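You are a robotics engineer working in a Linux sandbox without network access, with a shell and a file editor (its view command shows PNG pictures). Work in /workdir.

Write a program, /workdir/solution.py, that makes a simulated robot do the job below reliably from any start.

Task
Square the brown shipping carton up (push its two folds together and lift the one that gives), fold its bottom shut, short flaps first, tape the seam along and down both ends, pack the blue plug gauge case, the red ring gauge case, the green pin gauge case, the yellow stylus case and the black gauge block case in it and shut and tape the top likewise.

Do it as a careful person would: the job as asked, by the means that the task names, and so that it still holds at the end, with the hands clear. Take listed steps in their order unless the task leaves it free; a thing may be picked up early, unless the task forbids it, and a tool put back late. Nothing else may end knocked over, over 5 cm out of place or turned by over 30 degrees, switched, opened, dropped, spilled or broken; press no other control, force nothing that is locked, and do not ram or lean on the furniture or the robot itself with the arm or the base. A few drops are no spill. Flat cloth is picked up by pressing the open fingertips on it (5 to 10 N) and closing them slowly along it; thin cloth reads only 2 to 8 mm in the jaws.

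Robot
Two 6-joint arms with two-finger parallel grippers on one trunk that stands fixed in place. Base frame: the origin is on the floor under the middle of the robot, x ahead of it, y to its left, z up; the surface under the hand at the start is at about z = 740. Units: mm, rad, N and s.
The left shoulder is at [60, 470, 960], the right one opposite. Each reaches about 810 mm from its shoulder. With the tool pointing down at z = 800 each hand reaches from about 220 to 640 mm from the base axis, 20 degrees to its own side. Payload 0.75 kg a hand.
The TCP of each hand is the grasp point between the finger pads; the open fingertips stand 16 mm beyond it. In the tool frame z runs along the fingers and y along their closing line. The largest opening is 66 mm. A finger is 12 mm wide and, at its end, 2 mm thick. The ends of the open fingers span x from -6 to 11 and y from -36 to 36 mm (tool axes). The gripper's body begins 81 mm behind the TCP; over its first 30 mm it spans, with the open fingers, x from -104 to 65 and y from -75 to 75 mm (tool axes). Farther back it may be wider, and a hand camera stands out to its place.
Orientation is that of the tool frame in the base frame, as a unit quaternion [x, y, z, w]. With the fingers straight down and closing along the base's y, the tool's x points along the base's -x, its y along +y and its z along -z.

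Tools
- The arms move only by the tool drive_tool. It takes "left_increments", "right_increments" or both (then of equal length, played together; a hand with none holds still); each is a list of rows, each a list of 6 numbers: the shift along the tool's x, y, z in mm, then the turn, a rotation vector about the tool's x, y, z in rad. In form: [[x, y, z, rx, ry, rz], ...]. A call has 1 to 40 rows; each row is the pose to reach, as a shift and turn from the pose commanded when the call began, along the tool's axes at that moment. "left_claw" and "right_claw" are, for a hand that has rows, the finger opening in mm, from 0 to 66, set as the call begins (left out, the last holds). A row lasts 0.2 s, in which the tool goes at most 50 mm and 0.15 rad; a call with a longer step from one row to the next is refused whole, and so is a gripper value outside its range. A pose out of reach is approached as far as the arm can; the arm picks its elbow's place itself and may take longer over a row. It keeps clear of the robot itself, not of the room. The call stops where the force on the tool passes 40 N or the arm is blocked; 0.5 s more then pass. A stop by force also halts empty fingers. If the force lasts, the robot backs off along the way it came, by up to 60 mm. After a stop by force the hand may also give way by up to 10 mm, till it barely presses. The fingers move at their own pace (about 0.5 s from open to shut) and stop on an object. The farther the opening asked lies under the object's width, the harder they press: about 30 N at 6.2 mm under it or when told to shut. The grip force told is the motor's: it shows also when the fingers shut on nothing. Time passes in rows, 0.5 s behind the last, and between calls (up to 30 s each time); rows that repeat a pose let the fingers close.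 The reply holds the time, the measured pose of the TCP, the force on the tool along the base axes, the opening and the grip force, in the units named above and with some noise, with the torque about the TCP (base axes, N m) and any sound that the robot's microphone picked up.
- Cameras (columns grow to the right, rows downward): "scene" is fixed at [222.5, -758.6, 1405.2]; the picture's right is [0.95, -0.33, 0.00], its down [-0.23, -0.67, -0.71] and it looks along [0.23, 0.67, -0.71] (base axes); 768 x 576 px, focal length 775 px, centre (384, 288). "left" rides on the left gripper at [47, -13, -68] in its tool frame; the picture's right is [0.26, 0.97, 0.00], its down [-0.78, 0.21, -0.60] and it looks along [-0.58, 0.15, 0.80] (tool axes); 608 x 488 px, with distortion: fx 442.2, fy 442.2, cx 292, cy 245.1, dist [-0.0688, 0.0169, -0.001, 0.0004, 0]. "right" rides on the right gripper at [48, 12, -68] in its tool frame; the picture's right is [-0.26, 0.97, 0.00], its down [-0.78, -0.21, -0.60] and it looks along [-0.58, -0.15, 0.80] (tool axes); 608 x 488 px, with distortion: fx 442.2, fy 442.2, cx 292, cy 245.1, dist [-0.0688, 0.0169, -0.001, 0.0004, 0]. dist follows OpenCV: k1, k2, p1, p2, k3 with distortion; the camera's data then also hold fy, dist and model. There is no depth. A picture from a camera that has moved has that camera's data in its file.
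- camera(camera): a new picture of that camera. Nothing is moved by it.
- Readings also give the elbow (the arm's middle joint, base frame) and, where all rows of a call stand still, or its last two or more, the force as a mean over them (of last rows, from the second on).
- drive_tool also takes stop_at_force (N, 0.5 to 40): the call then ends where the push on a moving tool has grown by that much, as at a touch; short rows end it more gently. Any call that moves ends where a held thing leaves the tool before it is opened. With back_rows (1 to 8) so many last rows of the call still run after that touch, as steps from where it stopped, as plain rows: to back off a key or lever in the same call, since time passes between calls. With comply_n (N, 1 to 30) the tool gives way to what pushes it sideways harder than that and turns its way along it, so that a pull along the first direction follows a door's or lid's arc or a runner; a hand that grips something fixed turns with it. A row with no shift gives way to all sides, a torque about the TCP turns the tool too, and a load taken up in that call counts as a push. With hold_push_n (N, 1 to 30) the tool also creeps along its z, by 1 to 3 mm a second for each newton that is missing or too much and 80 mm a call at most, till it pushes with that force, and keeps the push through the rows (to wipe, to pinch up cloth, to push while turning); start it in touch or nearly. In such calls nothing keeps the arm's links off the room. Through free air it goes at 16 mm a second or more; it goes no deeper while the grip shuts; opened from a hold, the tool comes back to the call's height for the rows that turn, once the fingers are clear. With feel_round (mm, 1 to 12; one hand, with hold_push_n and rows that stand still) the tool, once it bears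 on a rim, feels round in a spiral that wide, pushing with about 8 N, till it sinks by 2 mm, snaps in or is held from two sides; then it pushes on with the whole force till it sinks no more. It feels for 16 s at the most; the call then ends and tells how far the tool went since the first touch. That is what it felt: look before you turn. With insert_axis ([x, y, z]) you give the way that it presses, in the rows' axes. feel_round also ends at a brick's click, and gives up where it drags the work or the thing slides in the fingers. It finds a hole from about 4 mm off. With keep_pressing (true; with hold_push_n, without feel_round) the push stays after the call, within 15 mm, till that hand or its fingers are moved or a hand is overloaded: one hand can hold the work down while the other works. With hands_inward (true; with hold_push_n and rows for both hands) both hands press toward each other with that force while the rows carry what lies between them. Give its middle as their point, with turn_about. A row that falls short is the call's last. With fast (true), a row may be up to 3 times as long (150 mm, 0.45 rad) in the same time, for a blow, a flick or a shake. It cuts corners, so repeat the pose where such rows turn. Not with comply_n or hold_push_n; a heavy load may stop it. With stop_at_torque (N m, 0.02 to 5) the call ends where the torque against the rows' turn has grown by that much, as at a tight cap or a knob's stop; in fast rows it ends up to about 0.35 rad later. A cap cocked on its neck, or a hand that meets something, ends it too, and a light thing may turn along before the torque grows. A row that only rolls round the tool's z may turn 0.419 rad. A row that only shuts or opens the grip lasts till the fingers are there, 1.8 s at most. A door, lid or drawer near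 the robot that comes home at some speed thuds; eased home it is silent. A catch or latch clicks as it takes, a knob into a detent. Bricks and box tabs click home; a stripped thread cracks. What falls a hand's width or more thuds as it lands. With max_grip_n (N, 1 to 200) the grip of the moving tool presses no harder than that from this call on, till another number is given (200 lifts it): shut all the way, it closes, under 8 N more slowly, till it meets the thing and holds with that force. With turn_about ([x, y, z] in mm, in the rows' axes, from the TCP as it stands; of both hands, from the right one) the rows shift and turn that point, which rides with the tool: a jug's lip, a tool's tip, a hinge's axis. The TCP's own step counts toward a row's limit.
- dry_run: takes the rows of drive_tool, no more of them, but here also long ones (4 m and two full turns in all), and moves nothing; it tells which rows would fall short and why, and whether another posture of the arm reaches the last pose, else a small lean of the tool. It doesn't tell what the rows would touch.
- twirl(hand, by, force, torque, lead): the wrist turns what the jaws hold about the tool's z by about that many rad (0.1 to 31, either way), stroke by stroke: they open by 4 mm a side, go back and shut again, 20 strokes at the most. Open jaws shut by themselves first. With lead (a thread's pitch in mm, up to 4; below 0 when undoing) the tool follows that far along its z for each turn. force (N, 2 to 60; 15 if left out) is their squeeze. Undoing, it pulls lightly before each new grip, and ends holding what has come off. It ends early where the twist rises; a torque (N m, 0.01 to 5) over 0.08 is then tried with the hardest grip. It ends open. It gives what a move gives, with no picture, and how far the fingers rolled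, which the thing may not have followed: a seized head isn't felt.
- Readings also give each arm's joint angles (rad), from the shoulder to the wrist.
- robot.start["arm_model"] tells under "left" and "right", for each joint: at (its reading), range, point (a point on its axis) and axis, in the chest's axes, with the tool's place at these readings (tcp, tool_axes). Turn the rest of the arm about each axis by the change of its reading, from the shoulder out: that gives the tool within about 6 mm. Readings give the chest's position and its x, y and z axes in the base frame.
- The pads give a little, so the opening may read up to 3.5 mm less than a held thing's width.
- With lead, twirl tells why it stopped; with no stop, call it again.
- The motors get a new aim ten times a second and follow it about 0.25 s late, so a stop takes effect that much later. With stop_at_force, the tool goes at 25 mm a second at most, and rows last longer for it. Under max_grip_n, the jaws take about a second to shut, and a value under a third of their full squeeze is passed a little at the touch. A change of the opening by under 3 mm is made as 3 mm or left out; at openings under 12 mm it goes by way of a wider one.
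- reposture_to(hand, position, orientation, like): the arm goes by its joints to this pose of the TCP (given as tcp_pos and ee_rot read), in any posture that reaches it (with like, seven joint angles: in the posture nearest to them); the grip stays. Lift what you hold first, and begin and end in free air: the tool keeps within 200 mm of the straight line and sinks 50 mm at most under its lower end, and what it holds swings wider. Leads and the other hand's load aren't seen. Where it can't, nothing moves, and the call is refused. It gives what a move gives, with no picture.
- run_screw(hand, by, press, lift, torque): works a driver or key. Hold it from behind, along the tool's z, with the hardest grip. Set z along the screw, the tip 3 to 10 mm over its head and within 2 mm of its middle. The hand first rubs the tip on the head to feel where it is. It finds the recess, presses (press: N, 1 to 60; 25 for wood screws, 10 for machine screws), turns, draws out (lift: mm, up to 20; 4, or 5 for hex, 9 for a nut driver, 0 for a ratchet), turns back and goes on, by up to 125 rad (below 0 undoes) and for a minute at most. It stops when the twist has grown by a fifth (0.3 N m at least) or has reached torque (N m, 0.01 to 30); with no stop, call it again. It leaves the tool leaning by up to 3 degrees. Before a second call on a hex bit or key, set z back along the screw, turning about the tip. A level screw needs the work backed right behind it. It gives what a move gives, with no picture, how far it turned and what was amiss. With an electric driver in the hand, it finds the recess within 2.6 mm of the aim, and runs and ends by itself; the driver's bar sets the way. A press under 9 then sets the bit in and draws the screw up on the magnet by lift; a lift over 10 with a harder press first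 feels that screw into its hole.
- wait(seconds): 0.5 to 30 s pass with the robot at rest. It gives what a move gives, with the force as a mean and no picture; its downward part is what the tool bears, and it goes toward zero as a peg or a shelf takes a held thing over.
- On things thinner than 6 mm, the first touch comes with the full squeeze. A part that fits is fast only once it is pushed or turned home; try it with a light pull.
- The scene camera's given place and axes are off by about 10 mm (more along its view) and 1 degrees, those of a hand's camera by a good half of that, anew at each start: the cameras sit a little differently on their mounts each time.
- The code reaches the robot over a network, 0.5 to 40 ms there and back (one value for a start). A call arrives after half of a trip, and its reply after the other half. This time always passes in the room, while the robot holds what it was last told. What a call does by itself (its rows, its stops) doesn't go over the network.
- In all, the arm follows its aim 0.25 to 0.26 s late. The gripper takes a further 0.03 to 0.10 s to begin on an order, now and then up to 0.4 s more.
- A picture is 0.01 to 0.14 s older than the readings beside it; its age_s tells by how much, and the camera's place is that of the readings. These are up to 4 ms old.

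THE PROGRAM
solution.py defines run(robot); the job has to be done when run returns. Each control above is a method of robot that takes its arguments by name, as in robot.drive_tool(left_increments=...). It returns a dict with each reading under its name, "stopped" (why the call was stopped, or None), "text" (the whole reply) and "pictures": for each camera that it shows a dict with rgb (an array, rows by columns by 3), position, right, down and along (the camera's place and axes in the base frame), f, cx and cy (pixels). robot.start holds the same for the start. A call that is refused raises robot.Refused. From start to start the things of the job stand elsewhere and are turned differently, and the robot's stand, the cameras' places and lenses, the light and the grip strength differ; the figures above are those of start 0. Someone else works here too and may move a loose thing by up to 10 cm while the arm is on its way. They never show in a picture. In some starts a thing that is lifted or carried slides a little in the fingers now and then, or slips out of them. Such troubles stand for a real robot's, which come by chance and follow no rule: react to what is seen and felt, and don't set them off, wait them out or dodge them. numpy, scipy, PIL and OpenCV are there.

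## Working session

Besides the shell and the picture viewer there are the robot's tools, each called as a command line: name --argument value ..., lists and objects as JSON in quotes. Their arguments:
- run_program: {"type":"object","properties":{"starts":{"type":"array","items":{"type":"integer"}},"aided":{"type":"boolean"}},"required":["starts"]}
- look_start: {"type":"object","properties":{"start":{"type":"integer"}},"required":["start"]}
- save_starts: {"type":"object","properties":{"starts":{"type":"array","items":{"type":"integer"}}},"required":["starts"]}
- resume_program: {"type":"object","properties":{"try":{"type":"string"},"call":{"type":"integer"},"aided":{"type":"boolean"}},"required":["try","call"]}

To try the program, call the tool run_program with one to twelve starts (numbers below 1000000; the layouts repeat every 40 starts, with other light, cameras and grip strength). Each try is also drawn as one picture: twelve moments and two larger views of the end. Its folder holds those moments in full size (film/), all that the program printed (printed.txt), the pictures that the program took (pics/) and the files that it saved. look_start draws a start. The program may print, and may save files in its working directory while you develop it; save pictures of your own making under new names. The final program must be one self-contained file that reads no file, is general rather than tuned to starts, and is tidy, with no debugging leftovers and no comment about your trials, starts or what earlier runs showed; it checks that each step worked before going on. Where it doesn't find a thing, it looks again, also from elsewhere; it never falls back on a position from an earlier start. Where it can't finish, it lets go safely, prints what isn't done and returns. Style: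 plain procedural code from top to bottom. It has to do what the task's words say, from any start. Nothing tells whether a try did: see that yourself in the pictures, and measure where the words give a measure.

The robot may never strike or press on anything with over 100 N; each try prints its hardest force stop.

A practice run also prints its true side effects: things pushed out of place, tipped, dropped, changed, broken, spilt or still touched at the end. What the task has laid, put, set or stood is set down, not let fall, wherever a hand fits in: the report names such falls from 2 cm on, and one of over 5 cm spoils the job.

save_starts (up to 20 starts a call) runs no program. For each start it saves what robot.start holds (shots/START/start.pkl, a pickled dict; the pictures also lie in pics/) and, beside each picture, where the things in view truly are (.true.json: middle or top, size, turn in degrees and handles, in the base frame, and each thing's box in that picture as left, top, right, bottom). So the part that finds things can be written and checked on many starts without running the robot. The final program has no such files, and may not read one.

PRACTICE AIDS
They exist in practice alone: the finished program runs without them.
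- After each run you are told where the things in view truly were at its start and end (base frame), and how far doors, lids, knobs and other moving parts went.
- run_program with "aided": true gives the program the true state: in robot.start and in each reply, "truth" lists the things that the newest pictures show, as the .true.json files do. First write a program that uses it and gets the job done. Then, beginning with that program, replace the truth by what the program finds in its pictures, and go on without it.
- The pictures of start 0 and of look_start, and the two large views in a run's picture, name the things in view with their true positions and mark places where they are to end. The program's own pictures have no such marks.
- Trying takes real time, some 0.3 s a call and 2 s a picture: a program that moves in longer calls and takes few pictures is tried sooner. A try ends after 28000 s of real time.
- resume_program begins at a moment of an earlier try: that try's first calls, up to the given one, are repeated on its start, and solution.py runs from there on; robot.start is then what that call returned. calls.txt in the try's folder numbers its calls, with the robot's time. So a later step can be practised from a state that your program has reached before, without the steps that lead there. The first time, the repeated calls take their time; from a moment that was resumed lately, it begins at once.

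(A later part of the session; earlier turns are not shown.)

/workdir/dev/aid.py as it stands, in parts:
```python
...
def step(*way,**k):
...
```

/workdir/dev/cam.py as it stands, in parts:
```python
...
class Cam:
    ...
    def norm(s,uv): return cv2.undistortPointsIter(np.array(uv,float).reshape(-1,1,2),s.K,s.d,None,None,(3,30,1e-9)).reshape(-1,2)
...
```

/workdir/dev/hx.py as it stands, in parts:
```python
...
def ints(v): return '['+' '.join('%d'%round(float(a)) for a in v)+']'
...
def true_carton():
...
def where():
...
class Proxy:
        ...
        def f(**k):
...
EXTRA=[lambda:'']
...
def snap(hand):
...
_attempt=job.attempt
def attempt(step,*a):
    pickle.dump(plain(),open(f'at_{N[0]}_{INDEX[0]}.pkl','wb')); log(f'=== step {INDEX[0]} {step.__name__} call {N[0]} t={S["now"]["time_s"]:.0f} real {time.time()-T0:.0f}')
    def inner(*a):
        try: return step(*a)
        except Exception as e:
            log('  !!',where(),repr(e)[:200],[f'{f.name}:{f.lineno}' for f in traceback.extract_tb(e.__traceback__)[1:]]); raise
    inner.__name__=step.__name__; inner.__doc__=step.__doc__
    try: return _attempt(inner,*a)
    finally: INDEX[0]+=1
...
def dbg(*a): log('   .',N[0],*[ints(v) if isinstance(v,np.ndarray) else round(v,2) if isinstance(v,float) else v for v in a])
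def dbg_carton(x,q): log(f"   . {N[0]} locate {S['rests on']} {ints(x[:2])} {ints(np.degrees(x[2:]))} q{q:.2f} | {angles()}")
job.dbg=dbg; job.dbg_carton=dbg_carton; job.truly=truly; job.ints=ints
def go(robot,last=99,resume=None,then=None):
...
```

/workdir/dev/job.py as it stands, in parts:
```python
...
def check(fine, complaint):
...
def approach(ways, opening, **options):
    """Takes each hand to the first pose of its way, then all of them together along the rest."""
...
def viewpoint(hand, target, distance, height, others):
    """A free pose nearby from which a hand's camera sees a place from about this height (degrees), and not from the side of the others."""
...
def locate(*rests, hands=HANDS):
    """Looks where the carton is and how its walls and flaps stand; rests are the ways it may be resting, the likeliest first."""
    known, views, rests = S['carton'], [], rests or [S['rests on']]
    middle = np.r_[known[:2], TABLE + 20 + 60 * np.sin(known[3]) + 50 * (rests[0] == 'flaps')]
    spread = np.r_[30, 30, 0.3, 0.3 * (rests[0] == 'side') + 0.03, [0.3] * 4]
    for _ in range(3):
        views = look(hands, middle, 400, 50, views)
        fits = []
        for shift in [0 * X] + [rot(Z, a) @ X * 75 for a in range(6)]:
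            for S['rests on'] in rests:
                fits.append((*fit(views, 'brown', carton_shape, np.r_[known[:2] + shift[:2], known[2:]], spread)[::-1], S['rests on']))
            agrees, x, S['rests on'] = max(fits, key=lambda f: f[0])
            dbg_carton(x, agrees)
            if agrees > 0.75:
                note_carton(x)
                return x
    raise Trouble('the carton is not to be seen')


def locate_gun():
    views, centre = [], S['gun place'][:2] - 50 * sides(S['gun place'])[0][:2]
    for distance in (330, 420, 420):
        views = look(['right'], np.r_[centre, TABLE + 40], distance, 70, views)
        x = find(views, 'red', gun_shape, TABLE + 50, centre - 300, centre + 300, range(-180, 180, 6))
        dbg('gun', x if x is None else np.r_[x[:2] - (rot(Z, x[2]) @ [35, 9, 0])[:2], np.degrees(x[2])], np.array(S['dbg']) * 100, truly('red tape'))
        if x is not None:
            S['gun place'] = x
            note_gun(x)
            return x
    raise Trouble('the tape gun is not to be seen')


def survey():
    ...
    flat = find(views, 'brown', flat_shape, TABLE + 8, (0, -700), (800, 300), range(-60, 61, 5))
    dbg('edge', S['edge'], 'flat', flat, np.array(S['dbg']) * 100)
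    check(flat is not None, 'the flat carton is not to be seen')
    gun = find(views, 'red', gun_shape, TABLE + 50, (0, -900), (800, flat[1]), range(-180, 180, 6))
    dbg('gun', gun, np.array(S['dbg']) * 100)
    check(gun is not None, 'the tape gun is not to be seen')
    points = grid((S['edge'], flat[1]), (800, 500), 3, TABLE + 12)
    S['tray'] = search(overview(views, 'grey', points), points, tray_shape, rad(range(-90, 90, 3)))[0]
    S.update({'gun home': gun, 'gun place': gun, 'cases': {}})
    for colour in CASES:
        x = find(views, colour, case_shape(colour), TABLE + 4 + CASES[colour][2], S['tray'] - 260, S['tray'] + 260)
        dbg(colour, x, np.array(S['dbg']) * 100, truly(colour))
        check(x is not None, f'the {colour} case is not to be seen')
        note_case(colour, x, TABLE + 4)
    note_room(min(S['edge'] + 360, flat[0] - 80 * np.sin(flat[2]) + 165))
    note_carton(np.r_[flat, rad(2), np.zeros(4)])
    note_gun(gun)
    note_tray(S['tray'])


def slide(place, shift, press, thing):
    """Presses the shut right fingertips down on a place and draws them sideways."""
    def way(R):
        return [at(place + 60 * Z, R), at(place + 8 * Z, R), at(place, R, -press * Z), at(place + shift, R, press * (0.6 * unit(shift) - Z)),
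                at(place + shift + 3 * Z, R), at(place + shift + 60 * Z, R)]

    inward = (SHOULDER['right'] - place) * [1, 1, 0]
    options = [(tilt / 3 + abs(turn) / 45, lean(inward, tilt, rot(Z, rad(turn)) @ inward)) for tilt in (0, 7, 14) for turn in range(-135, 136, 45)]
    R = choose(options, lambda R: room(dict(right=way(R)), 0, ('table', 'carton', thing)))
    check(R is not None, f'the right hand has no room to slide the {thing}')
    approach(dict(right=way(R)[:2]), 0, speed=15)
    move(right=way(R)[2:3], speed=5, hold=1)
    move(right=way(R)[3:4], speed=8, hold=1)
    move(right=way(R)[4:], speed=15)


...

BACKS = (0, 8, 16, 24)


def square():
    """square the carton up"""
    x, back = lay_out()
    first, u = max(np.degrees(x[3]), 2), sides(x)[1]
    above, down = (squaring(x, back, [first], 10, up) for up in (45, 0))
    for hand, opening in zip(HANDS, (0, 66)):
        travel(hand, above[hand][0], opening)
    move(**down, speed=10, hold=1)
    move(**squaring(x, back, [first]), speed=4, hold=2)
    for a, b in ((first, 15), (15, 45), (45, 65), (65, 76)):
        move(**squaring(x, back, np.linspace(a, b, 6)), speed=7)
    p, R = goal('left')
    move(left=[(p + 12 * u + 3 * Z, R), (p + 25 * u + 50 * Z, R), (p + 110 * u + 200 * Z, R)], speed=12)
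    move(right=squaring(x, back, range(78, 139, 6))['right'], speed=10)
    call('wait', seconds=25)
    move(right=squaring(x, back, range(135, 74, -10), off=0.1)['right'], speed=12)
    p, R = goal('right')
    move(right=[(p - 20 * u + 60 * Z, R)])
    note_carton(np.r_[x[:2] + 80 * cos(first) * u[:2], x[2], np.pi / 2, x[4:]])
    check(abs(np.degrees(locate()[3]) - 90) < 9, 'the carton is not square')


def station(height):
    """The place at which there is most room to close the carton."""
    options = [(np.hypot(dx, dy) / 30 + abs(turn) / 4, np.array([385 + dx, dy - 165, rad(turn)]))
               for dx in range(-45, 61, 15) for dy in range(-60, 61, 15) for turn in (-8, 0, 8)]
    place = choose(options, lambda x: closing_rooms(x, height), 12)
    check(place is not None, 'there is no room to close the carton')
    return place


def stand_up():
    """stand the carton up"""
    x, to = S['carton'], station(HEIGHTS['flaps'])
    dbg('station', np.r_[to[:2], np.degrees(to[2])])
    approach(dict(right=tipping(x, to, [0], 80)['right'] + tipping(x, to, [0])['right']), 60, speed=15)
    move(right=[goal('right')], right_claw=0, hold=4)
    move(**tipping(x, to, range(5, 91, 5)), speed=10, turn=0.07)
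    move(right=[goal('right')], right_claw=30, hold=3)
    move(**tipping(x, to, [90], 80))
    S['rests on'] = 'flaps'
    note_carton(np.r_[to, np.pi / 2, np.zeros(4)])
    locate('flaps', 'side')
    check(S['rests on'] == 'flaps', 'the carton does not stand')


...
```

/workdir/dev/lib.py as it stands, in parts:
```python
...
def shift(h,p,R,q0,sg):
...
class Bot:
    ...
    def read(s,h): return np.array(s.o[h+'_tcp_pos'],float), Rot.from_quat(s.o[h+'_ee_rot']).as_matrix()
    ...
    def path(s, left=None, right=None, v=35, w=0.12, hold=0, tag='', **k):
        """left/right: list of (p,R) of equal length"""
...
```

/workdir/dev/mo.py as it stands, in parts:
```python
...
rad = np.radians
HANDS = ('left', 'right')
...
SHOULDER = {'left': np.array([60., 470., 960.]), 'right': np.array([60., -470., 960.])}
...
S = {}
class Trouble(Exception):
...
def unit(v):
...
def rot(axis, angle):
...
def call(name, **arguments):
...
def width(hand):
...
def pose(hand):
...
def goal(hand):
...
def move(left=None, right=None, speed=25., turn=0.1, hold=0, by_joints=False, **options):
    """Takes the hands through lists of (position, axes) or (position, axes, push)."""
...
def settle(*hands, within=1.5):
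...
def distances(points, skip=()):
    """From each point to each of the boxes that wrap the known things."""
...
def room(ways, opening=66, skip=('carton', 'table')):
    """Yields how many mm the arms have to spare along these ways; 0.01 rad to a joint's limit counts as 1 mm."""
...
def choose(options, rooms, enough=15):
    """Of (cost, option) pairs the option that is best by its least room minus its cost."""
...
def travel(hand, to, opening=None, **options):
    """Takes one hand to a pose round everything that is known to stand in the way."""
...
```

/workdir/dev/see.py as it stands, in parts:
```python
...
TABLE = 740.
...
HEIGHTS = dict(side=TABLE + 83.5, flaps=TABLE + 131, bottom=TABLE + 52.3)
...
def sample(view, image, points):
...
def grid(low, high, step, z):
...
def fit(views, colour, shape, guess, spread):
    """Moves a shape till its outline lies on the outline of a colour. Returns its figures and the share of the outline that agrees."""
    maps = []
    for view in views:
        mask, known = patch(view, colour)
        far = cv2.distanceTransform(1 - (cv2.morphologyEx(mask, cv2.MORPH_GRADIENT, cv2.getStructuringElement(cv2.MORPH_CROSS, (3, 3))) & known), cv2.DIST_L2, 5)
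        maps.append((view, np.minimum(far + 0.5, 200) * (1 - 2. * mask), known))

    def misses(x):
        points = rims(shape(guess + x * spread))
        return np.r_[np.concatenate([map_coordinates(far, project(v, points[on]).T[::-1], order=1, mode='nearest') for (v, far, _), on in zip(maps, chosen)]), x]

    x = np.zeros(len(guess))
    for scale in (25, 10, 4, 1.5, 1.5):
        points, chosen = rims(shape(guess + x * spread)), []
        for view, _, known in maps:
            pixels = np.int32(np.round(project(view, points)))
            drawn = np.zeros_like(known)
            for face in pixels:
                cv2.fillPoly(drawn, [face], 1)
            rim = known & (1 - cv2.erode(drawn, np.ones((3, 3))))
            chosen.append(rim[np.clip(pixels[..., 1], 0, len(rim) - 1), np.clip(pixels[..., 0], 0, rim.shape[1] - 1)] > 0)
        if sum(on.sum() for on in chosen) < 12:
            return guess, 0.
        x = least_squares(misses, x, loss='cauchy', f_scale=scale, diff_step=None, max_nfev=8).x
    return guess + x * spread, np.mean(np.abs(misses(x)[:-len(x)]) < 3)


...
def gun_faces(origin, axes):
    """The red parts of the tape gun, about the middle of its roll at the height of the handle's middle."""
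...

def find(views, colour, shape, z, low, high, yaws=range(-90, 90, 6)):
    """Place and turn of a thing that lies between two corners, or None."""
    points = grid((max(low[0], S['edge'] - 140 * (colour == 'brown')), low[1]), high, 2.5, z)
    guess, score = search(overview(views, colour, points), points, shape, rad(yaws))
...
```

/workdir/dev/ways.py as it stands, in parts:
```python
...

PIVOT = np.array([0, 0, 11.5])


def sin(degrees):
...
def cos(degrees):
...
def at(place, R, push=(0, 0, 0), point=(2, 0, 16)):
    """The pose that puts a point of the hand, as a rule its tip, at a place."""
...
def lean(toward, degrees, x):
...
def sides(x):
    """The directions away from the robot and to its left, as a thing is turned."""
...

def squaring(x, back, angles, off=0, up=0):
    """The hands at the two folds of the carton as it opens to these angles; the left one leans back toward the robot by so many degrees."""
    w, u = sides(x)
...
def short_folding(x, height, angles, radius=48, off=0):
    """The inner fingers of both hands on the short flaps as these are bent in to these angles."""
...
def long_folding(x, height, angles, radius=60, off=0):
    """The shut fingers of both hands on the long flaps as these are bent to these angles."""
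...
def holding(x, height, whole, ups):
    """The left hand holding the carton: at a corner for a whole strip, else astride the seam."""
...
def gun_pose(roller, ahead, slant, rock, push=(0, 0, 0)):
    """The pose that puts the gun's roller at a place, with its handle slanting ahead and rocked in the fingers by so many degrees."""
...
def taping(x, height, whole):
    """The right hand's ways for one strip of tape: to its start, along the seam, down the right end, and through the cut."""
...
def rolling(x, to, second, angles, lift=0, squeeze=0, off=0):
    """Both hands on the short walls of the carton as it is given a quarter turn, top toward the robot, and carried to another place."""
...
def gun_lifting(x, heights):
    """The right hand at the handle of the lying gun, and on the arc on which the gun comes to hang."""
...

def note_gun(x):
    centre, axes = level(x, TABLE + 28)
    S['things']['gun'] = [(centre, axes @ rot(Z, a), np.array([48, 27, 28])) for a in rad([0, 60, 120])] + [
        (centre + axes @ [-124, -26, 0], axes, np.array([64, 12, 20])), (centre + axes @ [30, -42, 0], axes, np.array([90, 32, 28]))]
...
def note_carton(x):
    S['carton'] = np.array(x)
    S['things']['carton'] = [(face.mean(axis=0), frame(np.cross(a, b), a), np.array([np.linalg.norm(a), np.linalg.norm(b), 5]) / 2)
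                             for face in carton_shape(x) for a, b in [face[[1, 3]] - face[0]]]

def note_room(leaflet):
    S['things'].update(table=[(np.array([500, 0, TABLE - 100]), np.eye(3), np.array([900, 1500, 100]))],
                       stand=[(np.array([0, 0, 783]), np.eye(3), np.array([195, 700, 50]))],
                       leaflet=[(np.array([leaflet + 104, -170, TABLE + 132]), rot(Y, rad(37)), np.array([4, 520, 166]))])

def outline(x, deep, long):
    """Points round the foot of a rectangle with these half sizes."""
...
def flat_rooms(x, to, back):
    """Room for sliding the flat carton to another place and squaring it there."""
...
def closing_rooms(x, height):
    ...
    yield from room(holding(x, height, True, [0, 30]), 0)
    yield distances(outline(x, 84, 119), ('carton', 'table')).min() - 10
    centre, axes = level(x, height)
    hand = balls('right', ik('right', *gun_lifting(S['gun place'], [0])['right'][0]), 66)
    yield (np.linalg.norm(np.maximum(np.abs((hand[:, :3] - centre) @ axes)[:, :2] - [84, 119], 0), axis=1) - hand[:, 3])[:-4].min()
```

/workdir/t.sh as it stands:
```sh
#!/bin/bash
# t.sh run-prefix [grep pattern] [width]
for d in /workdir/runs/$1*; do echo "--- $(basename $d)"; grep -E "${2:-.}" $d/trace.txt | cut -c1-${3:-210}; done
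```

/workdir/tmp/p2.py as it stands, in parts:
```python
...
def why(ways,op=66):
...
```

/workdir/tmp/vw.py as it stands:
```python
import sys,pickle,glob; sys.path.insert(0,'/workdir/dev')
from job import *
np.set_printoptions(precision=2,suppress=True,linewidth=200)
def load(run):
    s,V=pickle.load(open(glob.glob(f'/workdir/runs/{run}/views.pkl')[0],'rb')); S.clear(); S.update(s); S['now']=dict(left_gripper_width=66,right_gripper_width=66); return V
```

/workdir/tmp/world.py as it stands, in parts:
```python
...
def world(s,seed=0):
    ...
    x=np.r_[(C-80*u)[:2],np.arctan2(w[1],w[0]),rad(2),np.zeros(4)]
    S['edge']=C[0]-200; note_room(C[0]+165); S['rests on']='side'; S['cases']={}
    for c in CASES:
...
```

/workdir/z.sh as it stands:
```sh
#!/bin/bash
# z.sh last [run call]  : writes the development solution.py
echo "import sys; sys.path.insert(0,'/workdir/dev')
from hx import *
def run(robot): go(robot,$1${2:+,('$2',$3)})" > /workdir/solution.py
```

```bash
cd /workdir; ./t.sh 061 . 200 | tail -22; cd tmp; cat > p6.py <<'E'
from p2 import *
for s in map(int,sys.argv[1:]):
    x=world(s); g=S['gun place']=S['gun place']-[0,45,0]; note_gun(g)
    res=[]
    for dx in range(-150,61,15):
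      for dy in range(-80,61,10):
        for b in (0,8,16,24):
            to=np.r_[x[:2]+[dx,dy],x[2:]]; r=np.array(list(flat_rooms(x,to,b))); res.append((r.min(),dx,dy,b,r.round().astype(int).tolist()))
    for r in sorted(res,reverse=True)[:2]:
        to=np.r_[x[:2]+r[1:3],x[2:]]
        print(s,r[1:],why(dict(left=squaring(to,r[3],[2,76],10)['left']),0),why(dict(right=squaring(to,r[3],[2,20,45,90,138],10)['right'])))
E
python3 p6.py 2 13 27 29 17
```

```text
#77 square l[378 -100 740] e[-7 -3 -1] F[1 -5 1] w0 r[438 -376 896] e[0 2 -1] F[-1 -6 15] w66   | LW=77 M[419 -237 822] y10 t0,-0 
#78 square l[364 11 940] e[0 0 -1] F[5 -6 0] w0   | LW=77 M[419 -235 821] y10 t0,-0 
#79 square r[418 -232 855] e[9 -11 6] F[-3 -11 16] w66   | LW=135 M[407 -165 800] y10 t0,-0 
#80 square l[364 14 944] e[-1 3 3] F[1 -2 -1] w0 r[418 -229 855] e[9 -8 6] F[-1 -5 16] w66   | LW=135 M[407 -163 800] y10 t-0,0 
#81 square r[438 -381 895] e[-1 0 -1] F[6 4 0] w66   | LW=93 M[416 -214 823] y10 t-0,0 
#82 square r[442 -402 955] e[0 -1 -1] F[0 0 -3] w66   | LW=93 M[416 -214 823] y10 t-0,0 
   . 86 locate side [409 -208] [10 93 -13 1 0 -177] q0.90 | LW=93 M[416 -214 823] y10 t-0,0
=== step 3 stand_up call 86 t=205 real 127
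  !!  KeyError('gun') ['stand_up:212', 'station:205', 'choose:255', 'closing_rooms:190', 'taping:113', 'gun_pose:90']
 in choose
    for spare in rooms(option):
                 ~~~~~^^^^^^^^
  File "/workdir/dev/ways.py", line 190, in closing_rooms
    for part in taping(x, height, True):
                ~~~~~~^^^^^^^^^^^^^^^^^
  File "/workdir/dev/ways.py", line 113, in taping
    return [dict(right=[gun_pose(top + along * s + up * Z, s, slant, rock, forward * s - down * Z)
                        ~~~~~~~~^^^^^^^^^^^^^^^^^^^^^^^^^^^^^^^^^^^^^^^^^^^^^^^^^^^^^^^^^^^^^^^^^^
  File "/workdir/dev/ways.py", line 90, in gun_pose
    swing, length, side = S['gun']
                          ~^^^^^^^
KeyError: 'gun'
2 (0, 10, 24, [100, 30, 33, 33, -6, -10, -10, 54, 68, 61, 30, -10, -10, -10, 60, 83, 142, 204, 160, 149, 126, 3, 23, 33, 34, 13, 113, 16, 83]) (-10, 'l', 1, 'yellow10') (-10, 'r', 3, '-3')
2 (0, 10, 16, [100, 30, 28, 28, -4, -6, -2, 54, 68, 61, 30, -10, -10, -10, 60, 83, 142, 204, 160, 149, 126, 3, 23, 33, 34, 13, 113, 16, 83]) (-6, 'l', 1, 'tray4') (-10, 'r', 3, '-3')
13 (-45, 30, 24, [-9, -8, -10, -12, -8, -12, -12, 16, 38, 83, 75, 55, 44, 27, 29, 47, 93, 135, 164, 186, 133, -19, -9, 19, 26, 59, 80, 50, 67]) (-12, 'l', 1, 'black10') (16, 'r', 0, '-5')
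13 (-45, 40, 24, [-9, -2, -4, -6, -7, -12, -11, 16, 39, 84, 74, 53, 42, 24, 29, 47, 93, 135, 164, 186, 129, -20, -19, 9, 26, 56, 80, 49, 67]) (-12, 'l', 1, 'black10') (16, 'r', 0, '-5')
27 (45, 10, 24, [112, 16, 26, 25, -7, -7, -10, 22, 43, 93, 60, 33, 8, -10, -16, -4, 36, 80, 103, 115, 95, -16, -17, -14, -2, 15, 38, -10, 63]) (-7, 'l', 0, 'black10') (-16, 'r', 0, 'stand5')
27 (45, 10, 16, [112, 28, 35, 34, 6, 3, 2, 22, 43, 93, 60, 33, 8, -10, -16, -4, 36, 80, 103, 115, 95, -16, -17, -14, -2, 15, 38, -10, 63]) (3, 'l', 1, 'red7') (-16, 'r', 0, 'stand5')
29 (0, -20, 24, [61, 25, 26, 24, 3, -3, 1, 6, 34, 66, 81, 63, 56, 49, -12, 1, 42, 85, 110, 123, 131, 12, 12, 12, 12, 64, 38, 47, 63]) (-3, 'l', 1, 'black10') (-12, 'r', 0, 'stand7')
29 (0, -20, 16, [61, 20, 20, 19, 12, 3, 4, 6, 34, 66, 81, 63, 56, 49, -12, 1, 42, 85, 110, 123, 131, 12, 12, 12, 12, 64, 38, 47, 63]) (3, 'l', 1, 'red7') (-12, 'r', 0, 'stand7')
17 (0, -30, 8, [148, 24, 13, 15, 8, 4, 8, 39, 53, 78, 90, 74, 67, 53, 0, 14, 80, 149, 169, 159, 134, 33, 33, 33, 33, 69, 38, 66, 63]) (4, 'l', 1, 'tray4') (0, 'r', 0, 'gun5')
17 (0, -30, 0, [148, 33, 29, 30, 8, 5, 7, 39, 53, 78, 90, 74, 67, 53, 0, 14, 80, 149, 169, 159, 134, 33, 33, 33, 33, 69, 38, 66, 63]) (5, 'l', 1, 'tray4') (0, 'r', 0, 'gun5')
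```

```bash
cd /workdir; python3 - <<'E'
s=open('dev/job.py').read()
a=s.index('def slide(place'); b=s.index('def square()')
s=s[:a]+'''def slide(strokes, thing):
    """Presses the shut fingertips down on a thing and draws it along; strokes tells for each hand from where to where."""
    ways = {}
    for hand, (place, to) in strokes.items():
        inward = (SHOULDER[hand] - place) * [1, 1, 0]
        options = [(tilt / 3 + abs(turn) / 90, sliding(place, to, lean(inward, tilt, rot(Z, rad(turn)) @ inward)))
                   for tilt in (0, 7, 14, 22, 30) for turn in (-90, 90, 0, -45, 45, -135, 135) if tilt < 15 or abs(turn) == 90]
        ways[hand] = choose(options, lambda way: room({hand: way}, 0, ('table', 'carton', thing)))
        check(ways[hand], f'the {hand} hand has no room to slide the {thing}')
    approach({hand: way[:2] for hand, way in ways.items()}, 0, speed=15)
    for part, speed in ((slice(2, 3), 5), (slice(3, 4), 8), (slice(4, 6), 15)):
        move(**{hand: way[part] for hand, way in ways.items()}, speed=speed, hold=1)


def slide_gun(aside):
    """slide the tape gun"""
    for _ in range(4):
        x = locate_gun()
        now, wanted = (np.r_[g[:2], TABLE + 56] - 25 * sides(g)[0] for g in (x, S['gun home'] - aside * Y))
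        if np.linalg.norm(wanted - now) < 14:
            return
        slide(dict(right=(now, wanted)), 'gun')
        note_gun(x + wanted - now)
    raise Trouble('the tape gun does not slide')


def lay_out():
    """Slides the flat carton to where both hands have room at its folds. Returns its figures and the lean of the left hand."""
    for _ in range(5):
        x = locate('side')
        options = [(np.hypot(dx, dy) / 40 + 6 * bool(dx or dy or turn) + back / 8 + turn / 4, (x + np.r_[dx, dy, rad(turn), np.zeros(5)], back))
                   for dx in range(-150, 61, 15) for dy in range(-80, 61, 10) for turn in (0, 12, 24) for back in (0, 8, 16)]
        plan = choose(options, lambda option: flat_rooms(x, *option), 10)
        check(plan, 'there is no room to square the carton')
        to = plan[0]
        dbg('plan', ints(to[:2] - x[:2]), np.degrees(to[2] - x[2]), plan[1], round(min(flat_rooms(x, *plan))))
        if np.all(to == x):
            return plan
        spots = dict(right=[0, 0, 0]) if to[2] == x[2] else dict(left=[-100, 165, 0], right=[40, -120, 0])
        slide({hand: [np.r_[y[:2], TABLE + 9] + rot(Z, y[2]) @ spot for y in (x, to)] for hand, spot in spots.items()}, 'carton')
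        note_carton(to)
    raise Trouble('the carton does not slide')


'''+s[b:]
s=s.replace("            S['gun place'] = x\n","").replace("S.update({'gun home': gun, 'gun place': gun, 'cases': {}})","S.update({'gun home': gun, 'gun': (26, 253, 0), 'cases': {}})")
s=s.replace("spread = np.r_[30, 30, 0.3, 0.3 * (rests[0] == 'side') + 0.03, [0.3] * 4]","spread = np.r_[40, 40, 0.25, 0.45 * (rests[0] == 'side') + 0.05, [0.08] * 4]")
open('dev/job.py','w').write(s)
s=open('dev/ways.py').read()
s=s.replace('''def squaring(''','''def sliding(place, to, R):
    """A hand that presses down on a place and draws it to another."""
    return [at(place + 60 * Z, R), at(place + 8 * Z, R), at(place, R, -7 * Z), at(to, R, 4 * unit(to - place) - 7 * Z), at(to + 3 * Z, R), at(to + 60 * Z, R)]


def squaring(''',1)
s=s.replace('''def note_gun(x):
''','''def note_gun(x):
    S['gun place'] = np.array(x)
''')
open('dev/ways.py','w').write(s)
s=open('dev/see.py').read()
s=s.replace("x = least_squares(misses, x, loss='cauchy', f_scale=scale, diff_step=None, max_nfev=8).x","x = least_squares(misses, x, loss='cauchy', f_scale=scale, bounds=(-3, 3), max_nfev=8).x")
open('dev/see.py','w').write(s)
E
cat > tmp/p5.py <<'E'
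from world import *
import time
D=float(sys.argv[1])
for s in map(int,sys.argv[2:]):
    x=world(s); g=S['gun place']=S['gun place']-[0,D,0]; note_gun(g); t0=time.time()
    opts=[(np.hypot(dx, dy) / 40 + 6 * bool(dx or dy or turn) + back / 8 + turn / 4, (x + np.r_[dx, dy, rad(turn), np.zeros(5)], back))
                   for dx in range(-150, 61, 15) for dy in range(-80, 61, 10) for turn in (0, 12, 24) for back in (0, 8, 16)]
    o=choose(opts,lambda o:flat_rooms(x,*o),10)
    print(s,x[:2].round(),round(np.degrees(x[2])),o and (f'd{(o[0]-x)[:3]} back {o[1]} room {min(flat_rooms(x,*o)):.0f}'),'t%.0f'%(time.time()-t0),flush=True)
E
cd tmp; for D in 45 70; do python3 p5.py $D 2 13 15 16 17 18 27 29; done; python3 - <<'E'
import pickle
K=pickle.load(open('layouts.pkl','rb'))
for s,T in K.items():
    for k,t in T.items():
        if 'carton' not in k and 'case' not in k and 'tray' not in k and 'gun' not in k: print(s,k,t['centre'],t['size'],t.get('yaw'),T.get('red tape gun',{}).get('centre'))
E
```

```text
2 [488. -78.] -16 d[-90.   -60.     0.42] back 0 room 12 t2
13 [ 449. -275.] -30 d[-15.   -10.     0.42] back 16 room 7 t1
15 [ 413. -317.] -11 d[-75.   0.   0.] back 8 room 8 t0
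16 [ 471. -234.] -18 d[-60.   -20.     0.21] back 0 room 8 t1
17 [ 388. -213.] 6 d[  0. -30.   0.] back 0 room 0 t2
18 [ 460. -292.] -12 d[-105.    -30.      0.21] back 8 room 10 t1
27 [282. -82.] -23 d[ 15.   -10.     0.42] back 0 room 4 t2
29 [ 336. -222.] -24 d[ 15.   -20.     0.21] back 0 room 11 t1
2 [488. -78.] -16 d[-105.    -80.      0.21] back 0 room 13 t1
13 [ 449. -275.] -30 d[-15.   -10.     0.42] back 16 room 7 t1
15 [ 413. -317.] -11 d[-75.   0.   0.] back 8 room 8 t0
16 [ 471. -234.] -18 d[-60.   -20.     0.21] back 0 room 8 t1
17 [ 388. -213.] 6 d[-15. -40.   0.] back 0 room 8 t0
18 [ 460. -292.] -12 d[-105.    -30.      0.21] back 8 room 10 t1
27 [282. -82.] -23 d[ 15.   -20.     0.42] back 0 room 8 t2
29 [ 336. -222.] -24 d[ 15.   -20.     0.21] back 0 room 11 t1Traceback (most recent call last):
  File "<stdin>", line 5, in <module>
KeyError: 'size'
```

```bash
cd /workdir/tmp; cat > e2.py <<'E'
from vw import *
ims=[]
for r in ('059_start38','059_start7','059_start13'):
    V=load(r)[:20]; points=grid((200,-1000),(800,-300),1.5,TABLE+2)
    A=np.array([np.where(sample(v,S[v['hand']]['clear'],points)[...,None]>200,sample(v,v['rgb'],points).astype(float),np.nan) for v in V if v['hand']=='right'])
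    ims.append(np.uint8(np.nan_to_num(np.nanmedian(A,axis=0)))[::-1,::-1,::-1])
cv2.imwrite('a.png',np.hstack(ims))
E
python3 e2.py 2>/dev/null; python3 - <<'E'
import pickle
K=pickle.load(open('layouts.pkl','rb'))
for s,T in K.items():
    for k,t in T.items():
        if 'carton' not in k and 'case' not in k and 'tray' not in k and 'gun' not in k: print(s,k,t,T.get('red tape gun',{}).get('centre')); break
E
```

```text
3 yellow polishing cloth {'name': 'yellow polishing cloth', 'centre': [401.0, -733.0, 759.0], 'corners': [[491.0, -672.0, 748.0], [414.0, -581.0, 752.0], [357.0, -817.0, 771.0], [451.0, -812.0, 745.0]], 'top_z': 795.0, 'own_corners': [[345.0, -735.0, 741.0], [400.0, -815.0, 741.0], [451.0, -812.0, 745.0], [390.0, -594.0, 741.0]], 'lies_open': 0.27} [440.0, -473.0, 769.0]
7 yellow polishing cloth {'name': 'yellow polishing cloth', 'centre': [500.0, -833.0, 759.0], 'corners': [[591.0, -772.0, 748.0], [513.0, -681.0, 752.0], [457.0, -917.0, 771.0], [551.0, -912.0, 745.0]], 'top_z': 795.0, 'own_corners': [[445.0, -835.0, 741.0], [500.0, -915.0, 741.0], [551.0, -912.0, 745.0], [489.0, -695.0, 741.0]], 'lies_open': 0.27} [497.0, -550.0, 769.0]
9 yellow polishing cloth {'name': 'yellow polishing cloth', 'centre': [450.0, -683.0, 759.0], 'corners': [[541.0, -622.0, 748.0], [463.0, -531.0, 752.0], [407.0, -767.0, 771.0], [501.0, -762.0, 745.0]], 'top_z': 795.0, 'own_corners': [[395.0, -685.0, 741.0], [450.0, -765.0, 741.0], [501.0, -762.0, 745.0], [439.0, -544.0, 741.0]], 'lies_open': 0.27} [545.0, -434.0, 769.0]
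11 yellow polishing cloth {'name': 'yellow polishing cloth', 'centre': [351.0, -783.0, 759.0], 'corners': [[441.0, -722.0, 748.0], [364.0, -631.0, 752.0], [307.0, -867.0, 771.0], [401.0, -862.0, 745.0]], 'top_z': 795.0, 'own_corners': [[295.0, -785.0, 741.0], [350.0, -865.0, 741.0], [401.0, -862.0, 745.0], [340.0, -644.0, 741.0]], 'lies_open': 0.27} [388.0, -499.0, 769.0]
13 yellow polishing cloth {'name': 'yellow polishing cloth', 'centre': [450.0, -833.0, 759.0], 'corners': [[541.0, -772.0, 748.0], [463.0, -681.0, 752.0], [407.0, -917.0, 771.0], [501.0, -912.0, 745.0]], 'top_z': 795.0, 'own_corners': [[395.0, -835.0, 741.0], [450.0, -915.0, 741.0], [501.0, -912.0, 745.0], [439.0, -694.0, 741.0]], 'lies_open': 0.27} [541.0, -576.0, 769.0]
15 parcel leaflet {'name': 'parcel leaflet', 'centre': [730.0, -249.0, 873.0], 'size': [420.0, 193.0, 265.0], 'yaw': -79.0, 'tilt': 0, 'foot_top_z': [740.0, 1005.0]} [441.0, -610.0, 769.0]
18 yellow polishing cloth {'name': 'yellow polishing cloth', 'centre': [451.0, -833.0, 759.0], 'corners': [[541.0, -772.0, 748.0], [464.0, -681.0, 752.0], [407.0, -917.0, 771.0], [501.0, -912.0, 745.0]], 'top_z': 795.0, 'own_corners': [[395.0, -835.0, 741.0], [450.0, -915.0, 741.0], [501.0, -912.0, 745.0], [440.0, -694.0, 741.0]], 'lies_open': 0.27} [517.0, -590.0, 769.0]
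22 parcel leaflet {'name': 'parcel leaflet', 'centre': [782.0, -145.0, 873.0], 'size': [420.0, 193.0, 265.0], 'yaw': -91.0, 'tilt': 0, 'foot_top_z': [740.0, 1005.0]} [493.0, -475.0, 769.0]
27 yellow polishing cloth {'name': 'yellow polishing cloth', 'centre': [301.0, -633.0, 759.0], 'corners': [[391.0, -572.0, 748.0], [314.0, -481.0, 752.0], [257.0, -717.0, 771.0], [351.0, -712.0, 745.0]], 'top_z': 795.0, 'own_corners': [[245.0, -635.0, 741.0], [300.0, -715.0, 741.0], [351.0, -712.0, 745.0], [290.0, -494.0, 741.0]], 'lies_open': 0.27} [345.0, -332.0, 769.0]
29 yellow polishing cloth {'name': 'yellow polishing cloth', 'centre': [350.0, -783.0, 759.0], 'corners': [[441.0, -722.0, 748.0], [363.0, -631.0, 752.0], [307.0, -867.0, 771.0], [401.0, -862.0, 745.0]], 'top_z': 795.0, 'own_corners': [[295.0, -785.0, 741.0], [350.0, -865.0, 741.0], [401.0, -862.0, 745.0], [339.0, -644.0, 741.0]], 'lies_open': 0.27} [356.0, -526.0, 769.0]
33 yellow polishing cloth {'name': 'yellow polishing cloth', 'centre': [400.0, -733.0, 759.0], 'corners': [[491.0, -672.0, 748.0], [413.0, -581.0, 752.0], [357.0, -817.0, 771.0], [451.0, -812.0, 745.0]], 'top_z': 795.0, 'own_corners': [[345.0, -735.0, 741.0], [400.0, -815.0, 741.0], [451.0, -812.0, 745.0], [389.0, -594.0, 741.0]], 'lies_open': 0.27} [441.0, -457.0, 769.0]
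```

View /workdir/tmp/a.png

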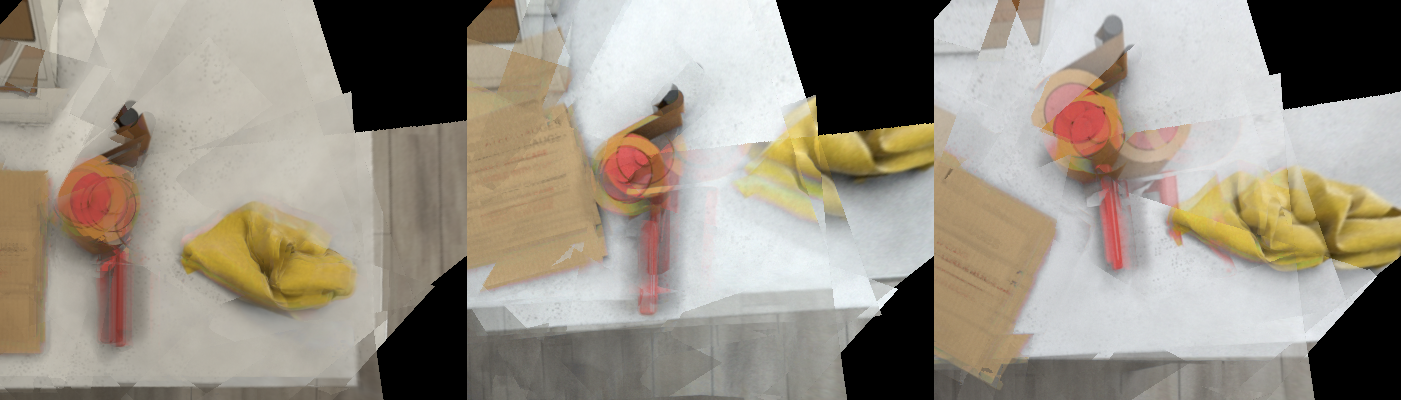

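```bash
cd /workdir; ls runs/011_*/pics/*.png runs/0{38,39,40,41,42,43}_*/pics/*{right,left}.png 2>/dev/null | tr '\n' ' '; python3 tmp/tile.py tmp/a.png 3 500 $(ls runs/011_*/pics/*right.png | tail -3) $(ls runs/011_*/pics/*left.png | tail -2) $(ls runs/043_*/pics/*left.png | tail -1)
```

```text
runs/011_start38/pics/000_left.png runs/011_start38/pics/000_right.png runs/011_start38/pics/000_scene.png runs/011_start38/pics/002_right.png runs/011_start38/pics/003_scene.png runs/011_start38/pics/017_right.png runs/011_start38/pics/018_left.png runs/011_start38/pics/022_right.png runs/011_start38/pics/023_left.png runs/011_start38/pics/024_scene.png runs/039_start38/pics/211_right.png runs/043_start38/pics/258_left.png 
```

View /workdir/tmp/a.png

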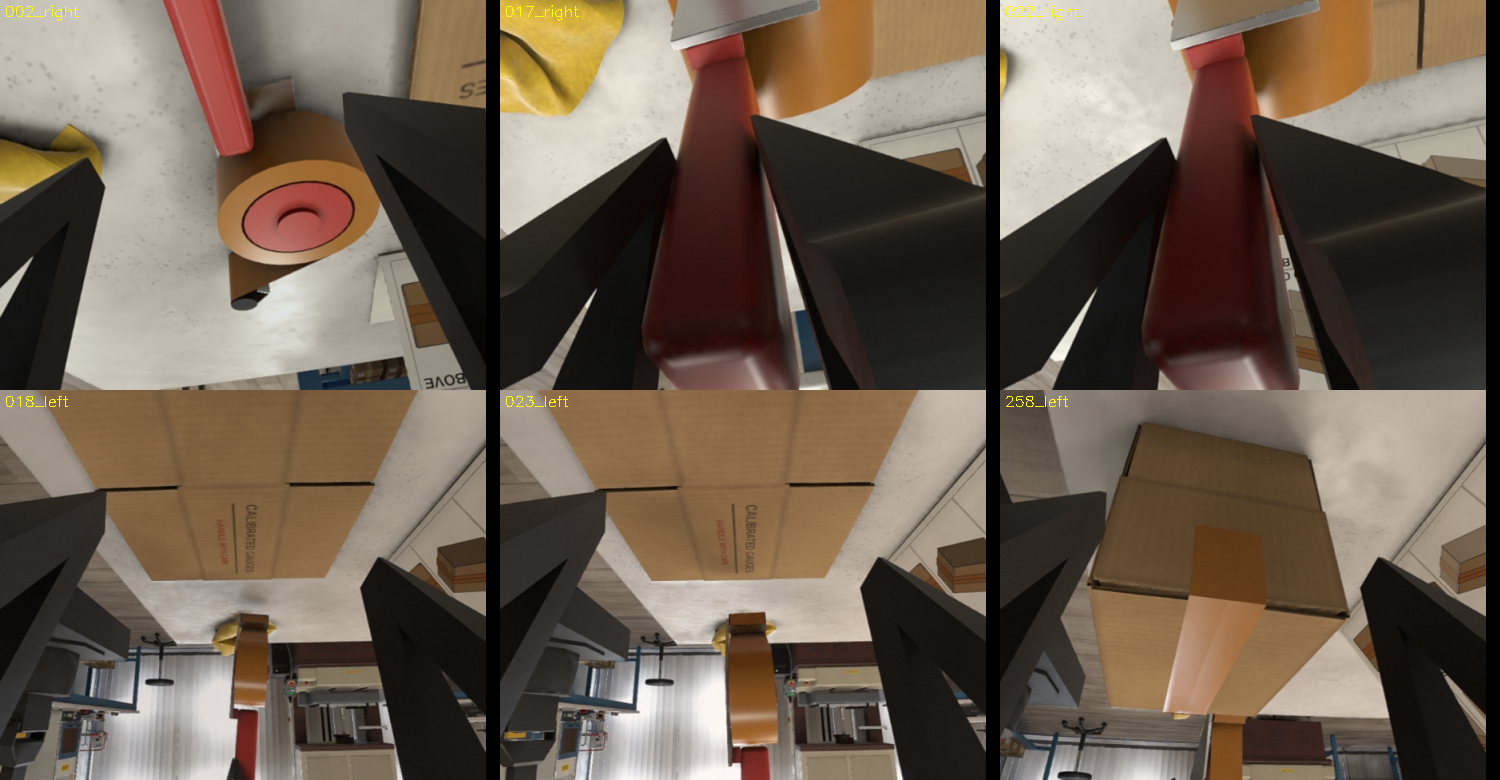

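```bash
cd /workdir; python3 - <<'E'
s=open('dev/see.py').read()
s=s.replace('''def find(views''','''def held_axes(swing, rock):
    """The gun's axes in the tool's frame, when it has swung about the closing line and rocked between the fingers."""
    return rot(Y, rad(swing)) @ rot(X, rad(rock)) @ np.column_stack([Z, Y, -X])


def held_shape(x):
    """x: swing, the roller's distance along the gun and to its side, and rock."""
    axes = held_axes(x[0], x[3])
    return gun_faces(PIVOT + axes @ [x[1] - 106, 26, x[2]], axes)


def find(views''').replace("ANY = (","PIVOT = np.array([0, 0, 11.5])\nANY = (")
open('dev/see.py','w').write(s)
s=open('dev/ways.py').read()
s=s.replace("PIVOT = np.array([0, 0, 11.5])\n\n","")
s=s.replace("    S['carton'] = np.array(x)\n","    S['carton'], S['flaps'][S['rests on'] == 'bottom'] = np.array(x), np.array(x[4:])\n")
s=s.replace('''def note_gun(x):''','''def gun_laying(x):
    """The right hand setting the hanging gun down on its nose and laying it over."""
    swing, length, _ = S['gun']
    ahead, left = sides(x)
    nose = np.r_[x[:2], TABLE] + 116 * ahead - 26 * left
    return dict(right=[at(nose - (length + 10) * (ahead * sin(a) - Z * cos(a)) + 29 * (ahead * cos(a) + Z * sin(a)) * min(a / 15, 1) + up * Z,
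                          lean(-ahead, tilt, -ahead), point=PIVOT)
                       for a, tilt, up in ((0, swing, 70), (0, swing, 15), (15, swing + 15, 0), (32, swing + 30, 0), (34, 25, 0), (45, 20, 0),
                                           (60, 15, 0), (75, 12, 0), (90, 10, 0))])


def note_gun(x):''')
s=s.replace('''def note_room(leaflet):
''','''def note_room(leaflet, clutter):
''').replace("                       leaflet=[","                       clutter=[(np.array([500, clutter - 300, TABLE]), np.eye(3), np.array([400, 300, 55]))],\n                       leaflet=[")
s=s.replace('''    yield distances(outline(x, 84, 119), ('carton', 'table')).min() - 10
''','''    yield distances(outline(x, 84, 119), ('carton', 'table')).min() - 10
    second = height == HEIGHTS['bottom']
    yield from room(rolling(x, x, second, [90 * second], off=12), 40)
''')
s+='''

def lying_rooms(x):
    """Room for laying the carton on its side at this place and for taking it up again."""
    yield outline(x, 92, 119)[:, 0].min() - S['edge']
    yield distances(outline(x, 92, 119), ('carton', 'table')).min() - 10
    yield from room(rolling(x, x, False, [90], off=12), 40)
    yield from room(rolling(x, x, True, [0], off=12), 40)
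'''
open('dev/ways.py','w').write(s)
s=open('dev/job.py').read()
s=s.replace("np.r_[known[:2] + shift[:2], known[2:]], spread)","np.r_[known[:2] + shift[:2], known[2:4], S['flaps'][S['rests on'] == 'bottom']], spread)")
s=s.replace("'cases': {}})","'cases': {}, 'flaps': np.zeros((2, 4)).tolist()})")
s=s.replace("80 * np.sin(flat[2]) + 165))","80 * np.sin(flat[2]) + 165), gun[1] - 150)")
a=s.index('def station'); b=s.index('def stand_up')
s=s[:a]+'''def best_place(rooms, *arguments):
    """The place and turn for the carton, near the middle between the arms, that leaves most room."""
    options = [(np.hypot(dx, dy) / 30 + abs(turn) / 4, np.array([385 + dx, dy - 165, rad(turn)]))
               for dx in range(-45, 76, 15) for dy in range(-75, 76, 15) for turn in (-8, 0, 8)]
    place = choose(options, lambda x: rooms(x, *arguments), 12)
    check(place is not None, 'there is no room for the carton')
    dbg('place', np.r_[place[:2], np.degrees(place[2])], min(rooms(place, *arguments)))
    return place


'''+s[b:]
s=s.replace("station(HEIGHTS['flaps'])","best_place(closing_rooms, HEIGHTS['flaps'])").replace("    dbg('station', np.r_[to[:2], np.degrees(to[2])])\n","")
a=s.index('def attempt')
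s=s[:a]+'''def miss(hand):
    """How far a hand's tip is from where it is meant to be."""
    (p, R), (g, G) = pose(hand), goal(hand)
    return p - g + (R - G) @ S[hand]['tip']


def fold_short():
    """fold the short flaps in"""
    x, height = S['carton'], HEIGHTS[S['rests on']]
    ways = short_folding(x, height, [-5, 0], off=22)
    approach(ways, 66)
    move(**short_folding(x, height, [*range(0, 150, 12), 153]), speed=10)
    check(all(np.linalg.norm(miss(hand)) < 15 for hand in HANDS), 'a short flap does not go down')
    call('wait', seconds=22)
    move(**short_folding(x, height, [130, 110, 85, 60]), speed=12)
    move(**short_folding(x, height, [15], radius=115))
    note_carton(np.r_[x[:5], np.pi / 2, x[6], np.pi / 2])


def fold_long():
    """fold the long flaps in"""
    x, height = locate(), HEIGHTS[S['rests on']]
    first = min(np.degrees(x[[4, 6]].min()), 0)
    approach(long_folding(x, height, [first - 5, first], off=22), 0)
    move(**long_folding(x, height, np.linspace(first, 94, 12)), speed=10, hold=1)
    check(all(miss(hand)[2] < 10 for hand in HANDS), 'a long flap does not go down')
    call('wait', seconds=20)
    move(**long_folding(x, height, [80, 60, 40]), speed=10)
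    move(**long_folding(x, height, [20], radius=110, off=20))
    note_carton(np.r_[x[:4], rad([54, 90, 54, 90])])


def carry_gun(swing, length, side):
    S['gun'], axes = (swing, length, side), held_axes(swing, 0)
    S['right'].update(tip=PIVOT + axes @ [length, -33, side], load=(4, PIVOT + axes @ [112, 12, 0]),
                      held=[[*(PIVOT + axes @ [along, left, 0]), r] for along, left, r in ((60, 0, 25), (147, 26, 62), (225, -20, 45))])


def beside(turn=0, slant=5):
    """The pose in which the gun waits to the right of the carton."""
    x = S['carton']
    return gun_pose(np.r_[x[:2], TABLE + 170] - 270 * sides(x)[1], rot(Z, rad(turn)) @ -Y, slant, 0)


def measure_gun():
    """Looks with the left hand at how the gun hangs in the right."""
    p, R, _ = beside(45)
    travel('left', viewpoint('left', p + R @ PIVOT - 110 * Z, 380, 20, [p + 300 * X, p - 300 * X]), 66)
    views = []
    for turn in (15, 75):
        move(right=[beside(turn)], speed=15, turn=0.07, hold=2)
        view, (p, R) = snap('left'), pose('right')
        views.append(dict(view, eye=(view['eye'] - p) @ R, axes=R.T @ view['axes']))
    x, agrees = max((fit(views, 'red', held_shape, np.array([swing, 253, 0, 0.]), np.array([10, 10, 3, 5])) for swing in (10, 26, 42)), key=lambda f: f[1])
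    dbg('held', x, agrees, true_gun())
    check(agrees > 0.5, 'the tape gun is not to be seen in the hand')
    return x[:3]


def take_gun():
    """take up the tape gun"""
    x = locate_gun()
    above, grip, *lifts = gun_lifting(x, [60, 0, 60, 120, 180, 290])['right']
    travel('right', above, 66, hold=1)
    seen, agrees = fit([snap('right')], 'red', gun_shape, x, np.array([15, 15, 0.15]))
    dbg('again', seen - x, agrees)
    check(agrees > 0.5 and np.linalg.norm(seen - x) < 8, 'the tape gun has been moved')
    move(right=[(grip[0] + 25 * Z, grip[1]), grip], speed=10, right_claw=54)
    settle('right')
    move(right=[grip], right_claw=0, hold=4)
    check(17 < width('right') < 28, 'the handle is not between the fingers')
    del S['things']['gun']
    S['right']['load'] = (2, np.zeros(3))
    move(right=lifts, speed=8)
    tilt = 46
    for _ in range(4):
        carry_gun(tilt, 253, 0)
        move(right=[beside()], speed=15, turn=0.05, hold=2)
        carry_gun(26, 253, 0)
        carry_gun(*measure_gun())
        if 21 < S['gun'][0] < 32:
            return
        tilt = tilt + 26 - S['gun'][0] if S['gun'][0] < 26 else 6
    raise Trouble('the tape gun does not hang right')


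def tape(whole):
    """tape the seam"""
    x, height = locate(hands=['left']), HEIGHTS[S['rests on']]
    approach(holding(x, height, whole, [30, 12, 0] if whole else [70, 40, 0]), 0 if whole else 66, speed=8, hold=2)
    check(miss('left')[2] < 10, 'the flaps do not shut')
    start, seam, end, cut, away = taping(x, height, whole)
    S['heard'] = ''
    move(right=away['right'][-1:] + start['right'], speed=15, turn=0.05)
    move(**seam, speed=6, turn=0.05)
    move(**end, speed=5, turn=0.05)
    move(**cut, speed=15, turn=0.05)
    dbg(S['heard'])
    move(right=away['right'] + [beside()], speed=15, turn=0.05)
    move(**holding(x, height, whole, [50]), speed=10)
    note_carton(np.r_[x[:4], rad([90] * 4)])
    check('snap' in S['heard'], 'the tape is not cut')


def lay_gun():
    """put the tape gun down"""
    x = S['gun home'] - 45 * Y
    way = gun_laying(x)['right']
    move(right=way[:2], speed=15, turn=0.05)
    S['right'].update(tip=np.array([2., 0, 16]), load=(2, PIVOT), held=[])
    move(right=way[2:], speed=10, turn=0.06)
    S['right']['load'] = None
    move(right=way[-1:], right_claw=50, hold=3)
    move(right=[(way[-1][0] + 90 * Z, way[-1][1])])
    note_gun(x)
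    locate_gun()


def quarter_turn(x, to, second):
    approach(rolling(x, to, second, [0, 0], off=14), 40)
    move(**rolling(x, to, second, [0], off=2), speed=6)
    move(**rolling(x, to, second, [0], squeeze=8), speed=6, hold=2)
    move(**rolling(x, to, second, range(0, 91, 15), 10, 8), speed=15)
    move(**rolling(x, to, second, [90], -1, 8), speed=6)
    move(**rolling(x, to, second, [90], off=14), speed=8)


def turn_over():
    """turn the carton over"""
    x = locate('flaps', 'side', 'bottom')
    if S['rests on'] == 'flaps':
        to = best_place(lying_rooms)
        quarter_turn(x, to, False)
        S['rests on'] = 'side'
        note_carton(np.r_[to[:2] - 39.4 * sides(to)[0][:2], to[2], x[3:]])
        x = locate('side', 'flaps')
    if S['rests on'] == 'side':
        to = best_place(closing_rooms, HEIGHTS['bottom'])
        quarter_turn(x + np.r_[39.4 * sides(x)[0], np.zeros(5)], to, True)
        S['rests on'] = 'bottom'
        note_carton(np.r_[to, x[3], np.zeros(4)])
        locate('bottom', 'side')
    check(S['rests on'] == 'bottom', 'the carton does not stand on its bottom')


def attempt(step, *arguments):
    return step(*arguments)


STEPS = [(survey,), (slide_gun, 45), (square,), (stand_up,), (fold_short,), (fold_long,), (take_gun,), (tape, False), (tape, True), (lay_gun,), (turn_over,)]
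'''
s=s.replace("BACKS = (0, 8, 16, 24)\n\n\n","")
open('dev/job.py','w').write(s)
s=open('dev/hx.py').read()
s=s.replace("job.dbg=dbg;",'''def true_gun():
    t=T.get('red tape gun')
    if not t or t['n']!=N[0]: return 'gun unseen'
    p,R=pose('right'); c,h=np.array(t['centre']),np.array(t['handles'][0])
    d=c-h; y=R[:,1]-(R[:,1]@d)*d/(d@d); d=unit(d); y=unit(y); ang=np.arctan2(17,89)
    a=d*np.cos(ang)-y*np.sin(ang); gy=d*np.sin(ang)+y*np.cos(ang)
    r=c+141*a-52*gy; al=R.T@a
    out=f"roller{ints(r)} sw{np.degrees(np.arctan2(al[0],al[2])):.0f} rock{np.degrees(np.arcsin(-al[1])):.0f}"
    try:
        M,C,_=true_carton(); u=-C[:,0]; out+=f" rel{ints([-(r-M)@u,(r-M)@np.cross(u,Z),r[2]-M[2]-52.3])}"
    except Exception: pass
    return out
EXTRA[0]=lambda: true_gun() if S['right']['load'] else ''
job.true_gun=true_gun; job.dbg=dbg;''')
open('dev/hx.py','w').write(s)
E
sed -i 's/note_room(C\[0\]+165)/note_room(C[0]+165,C[1]-500); S["flaps"]=[[0]*4]*2/' tmp/world.py
./z.sh 10; python3 -c "
import sys; sys.path.insert(0,'dev'); import hx"
```

```text
(no output)
```

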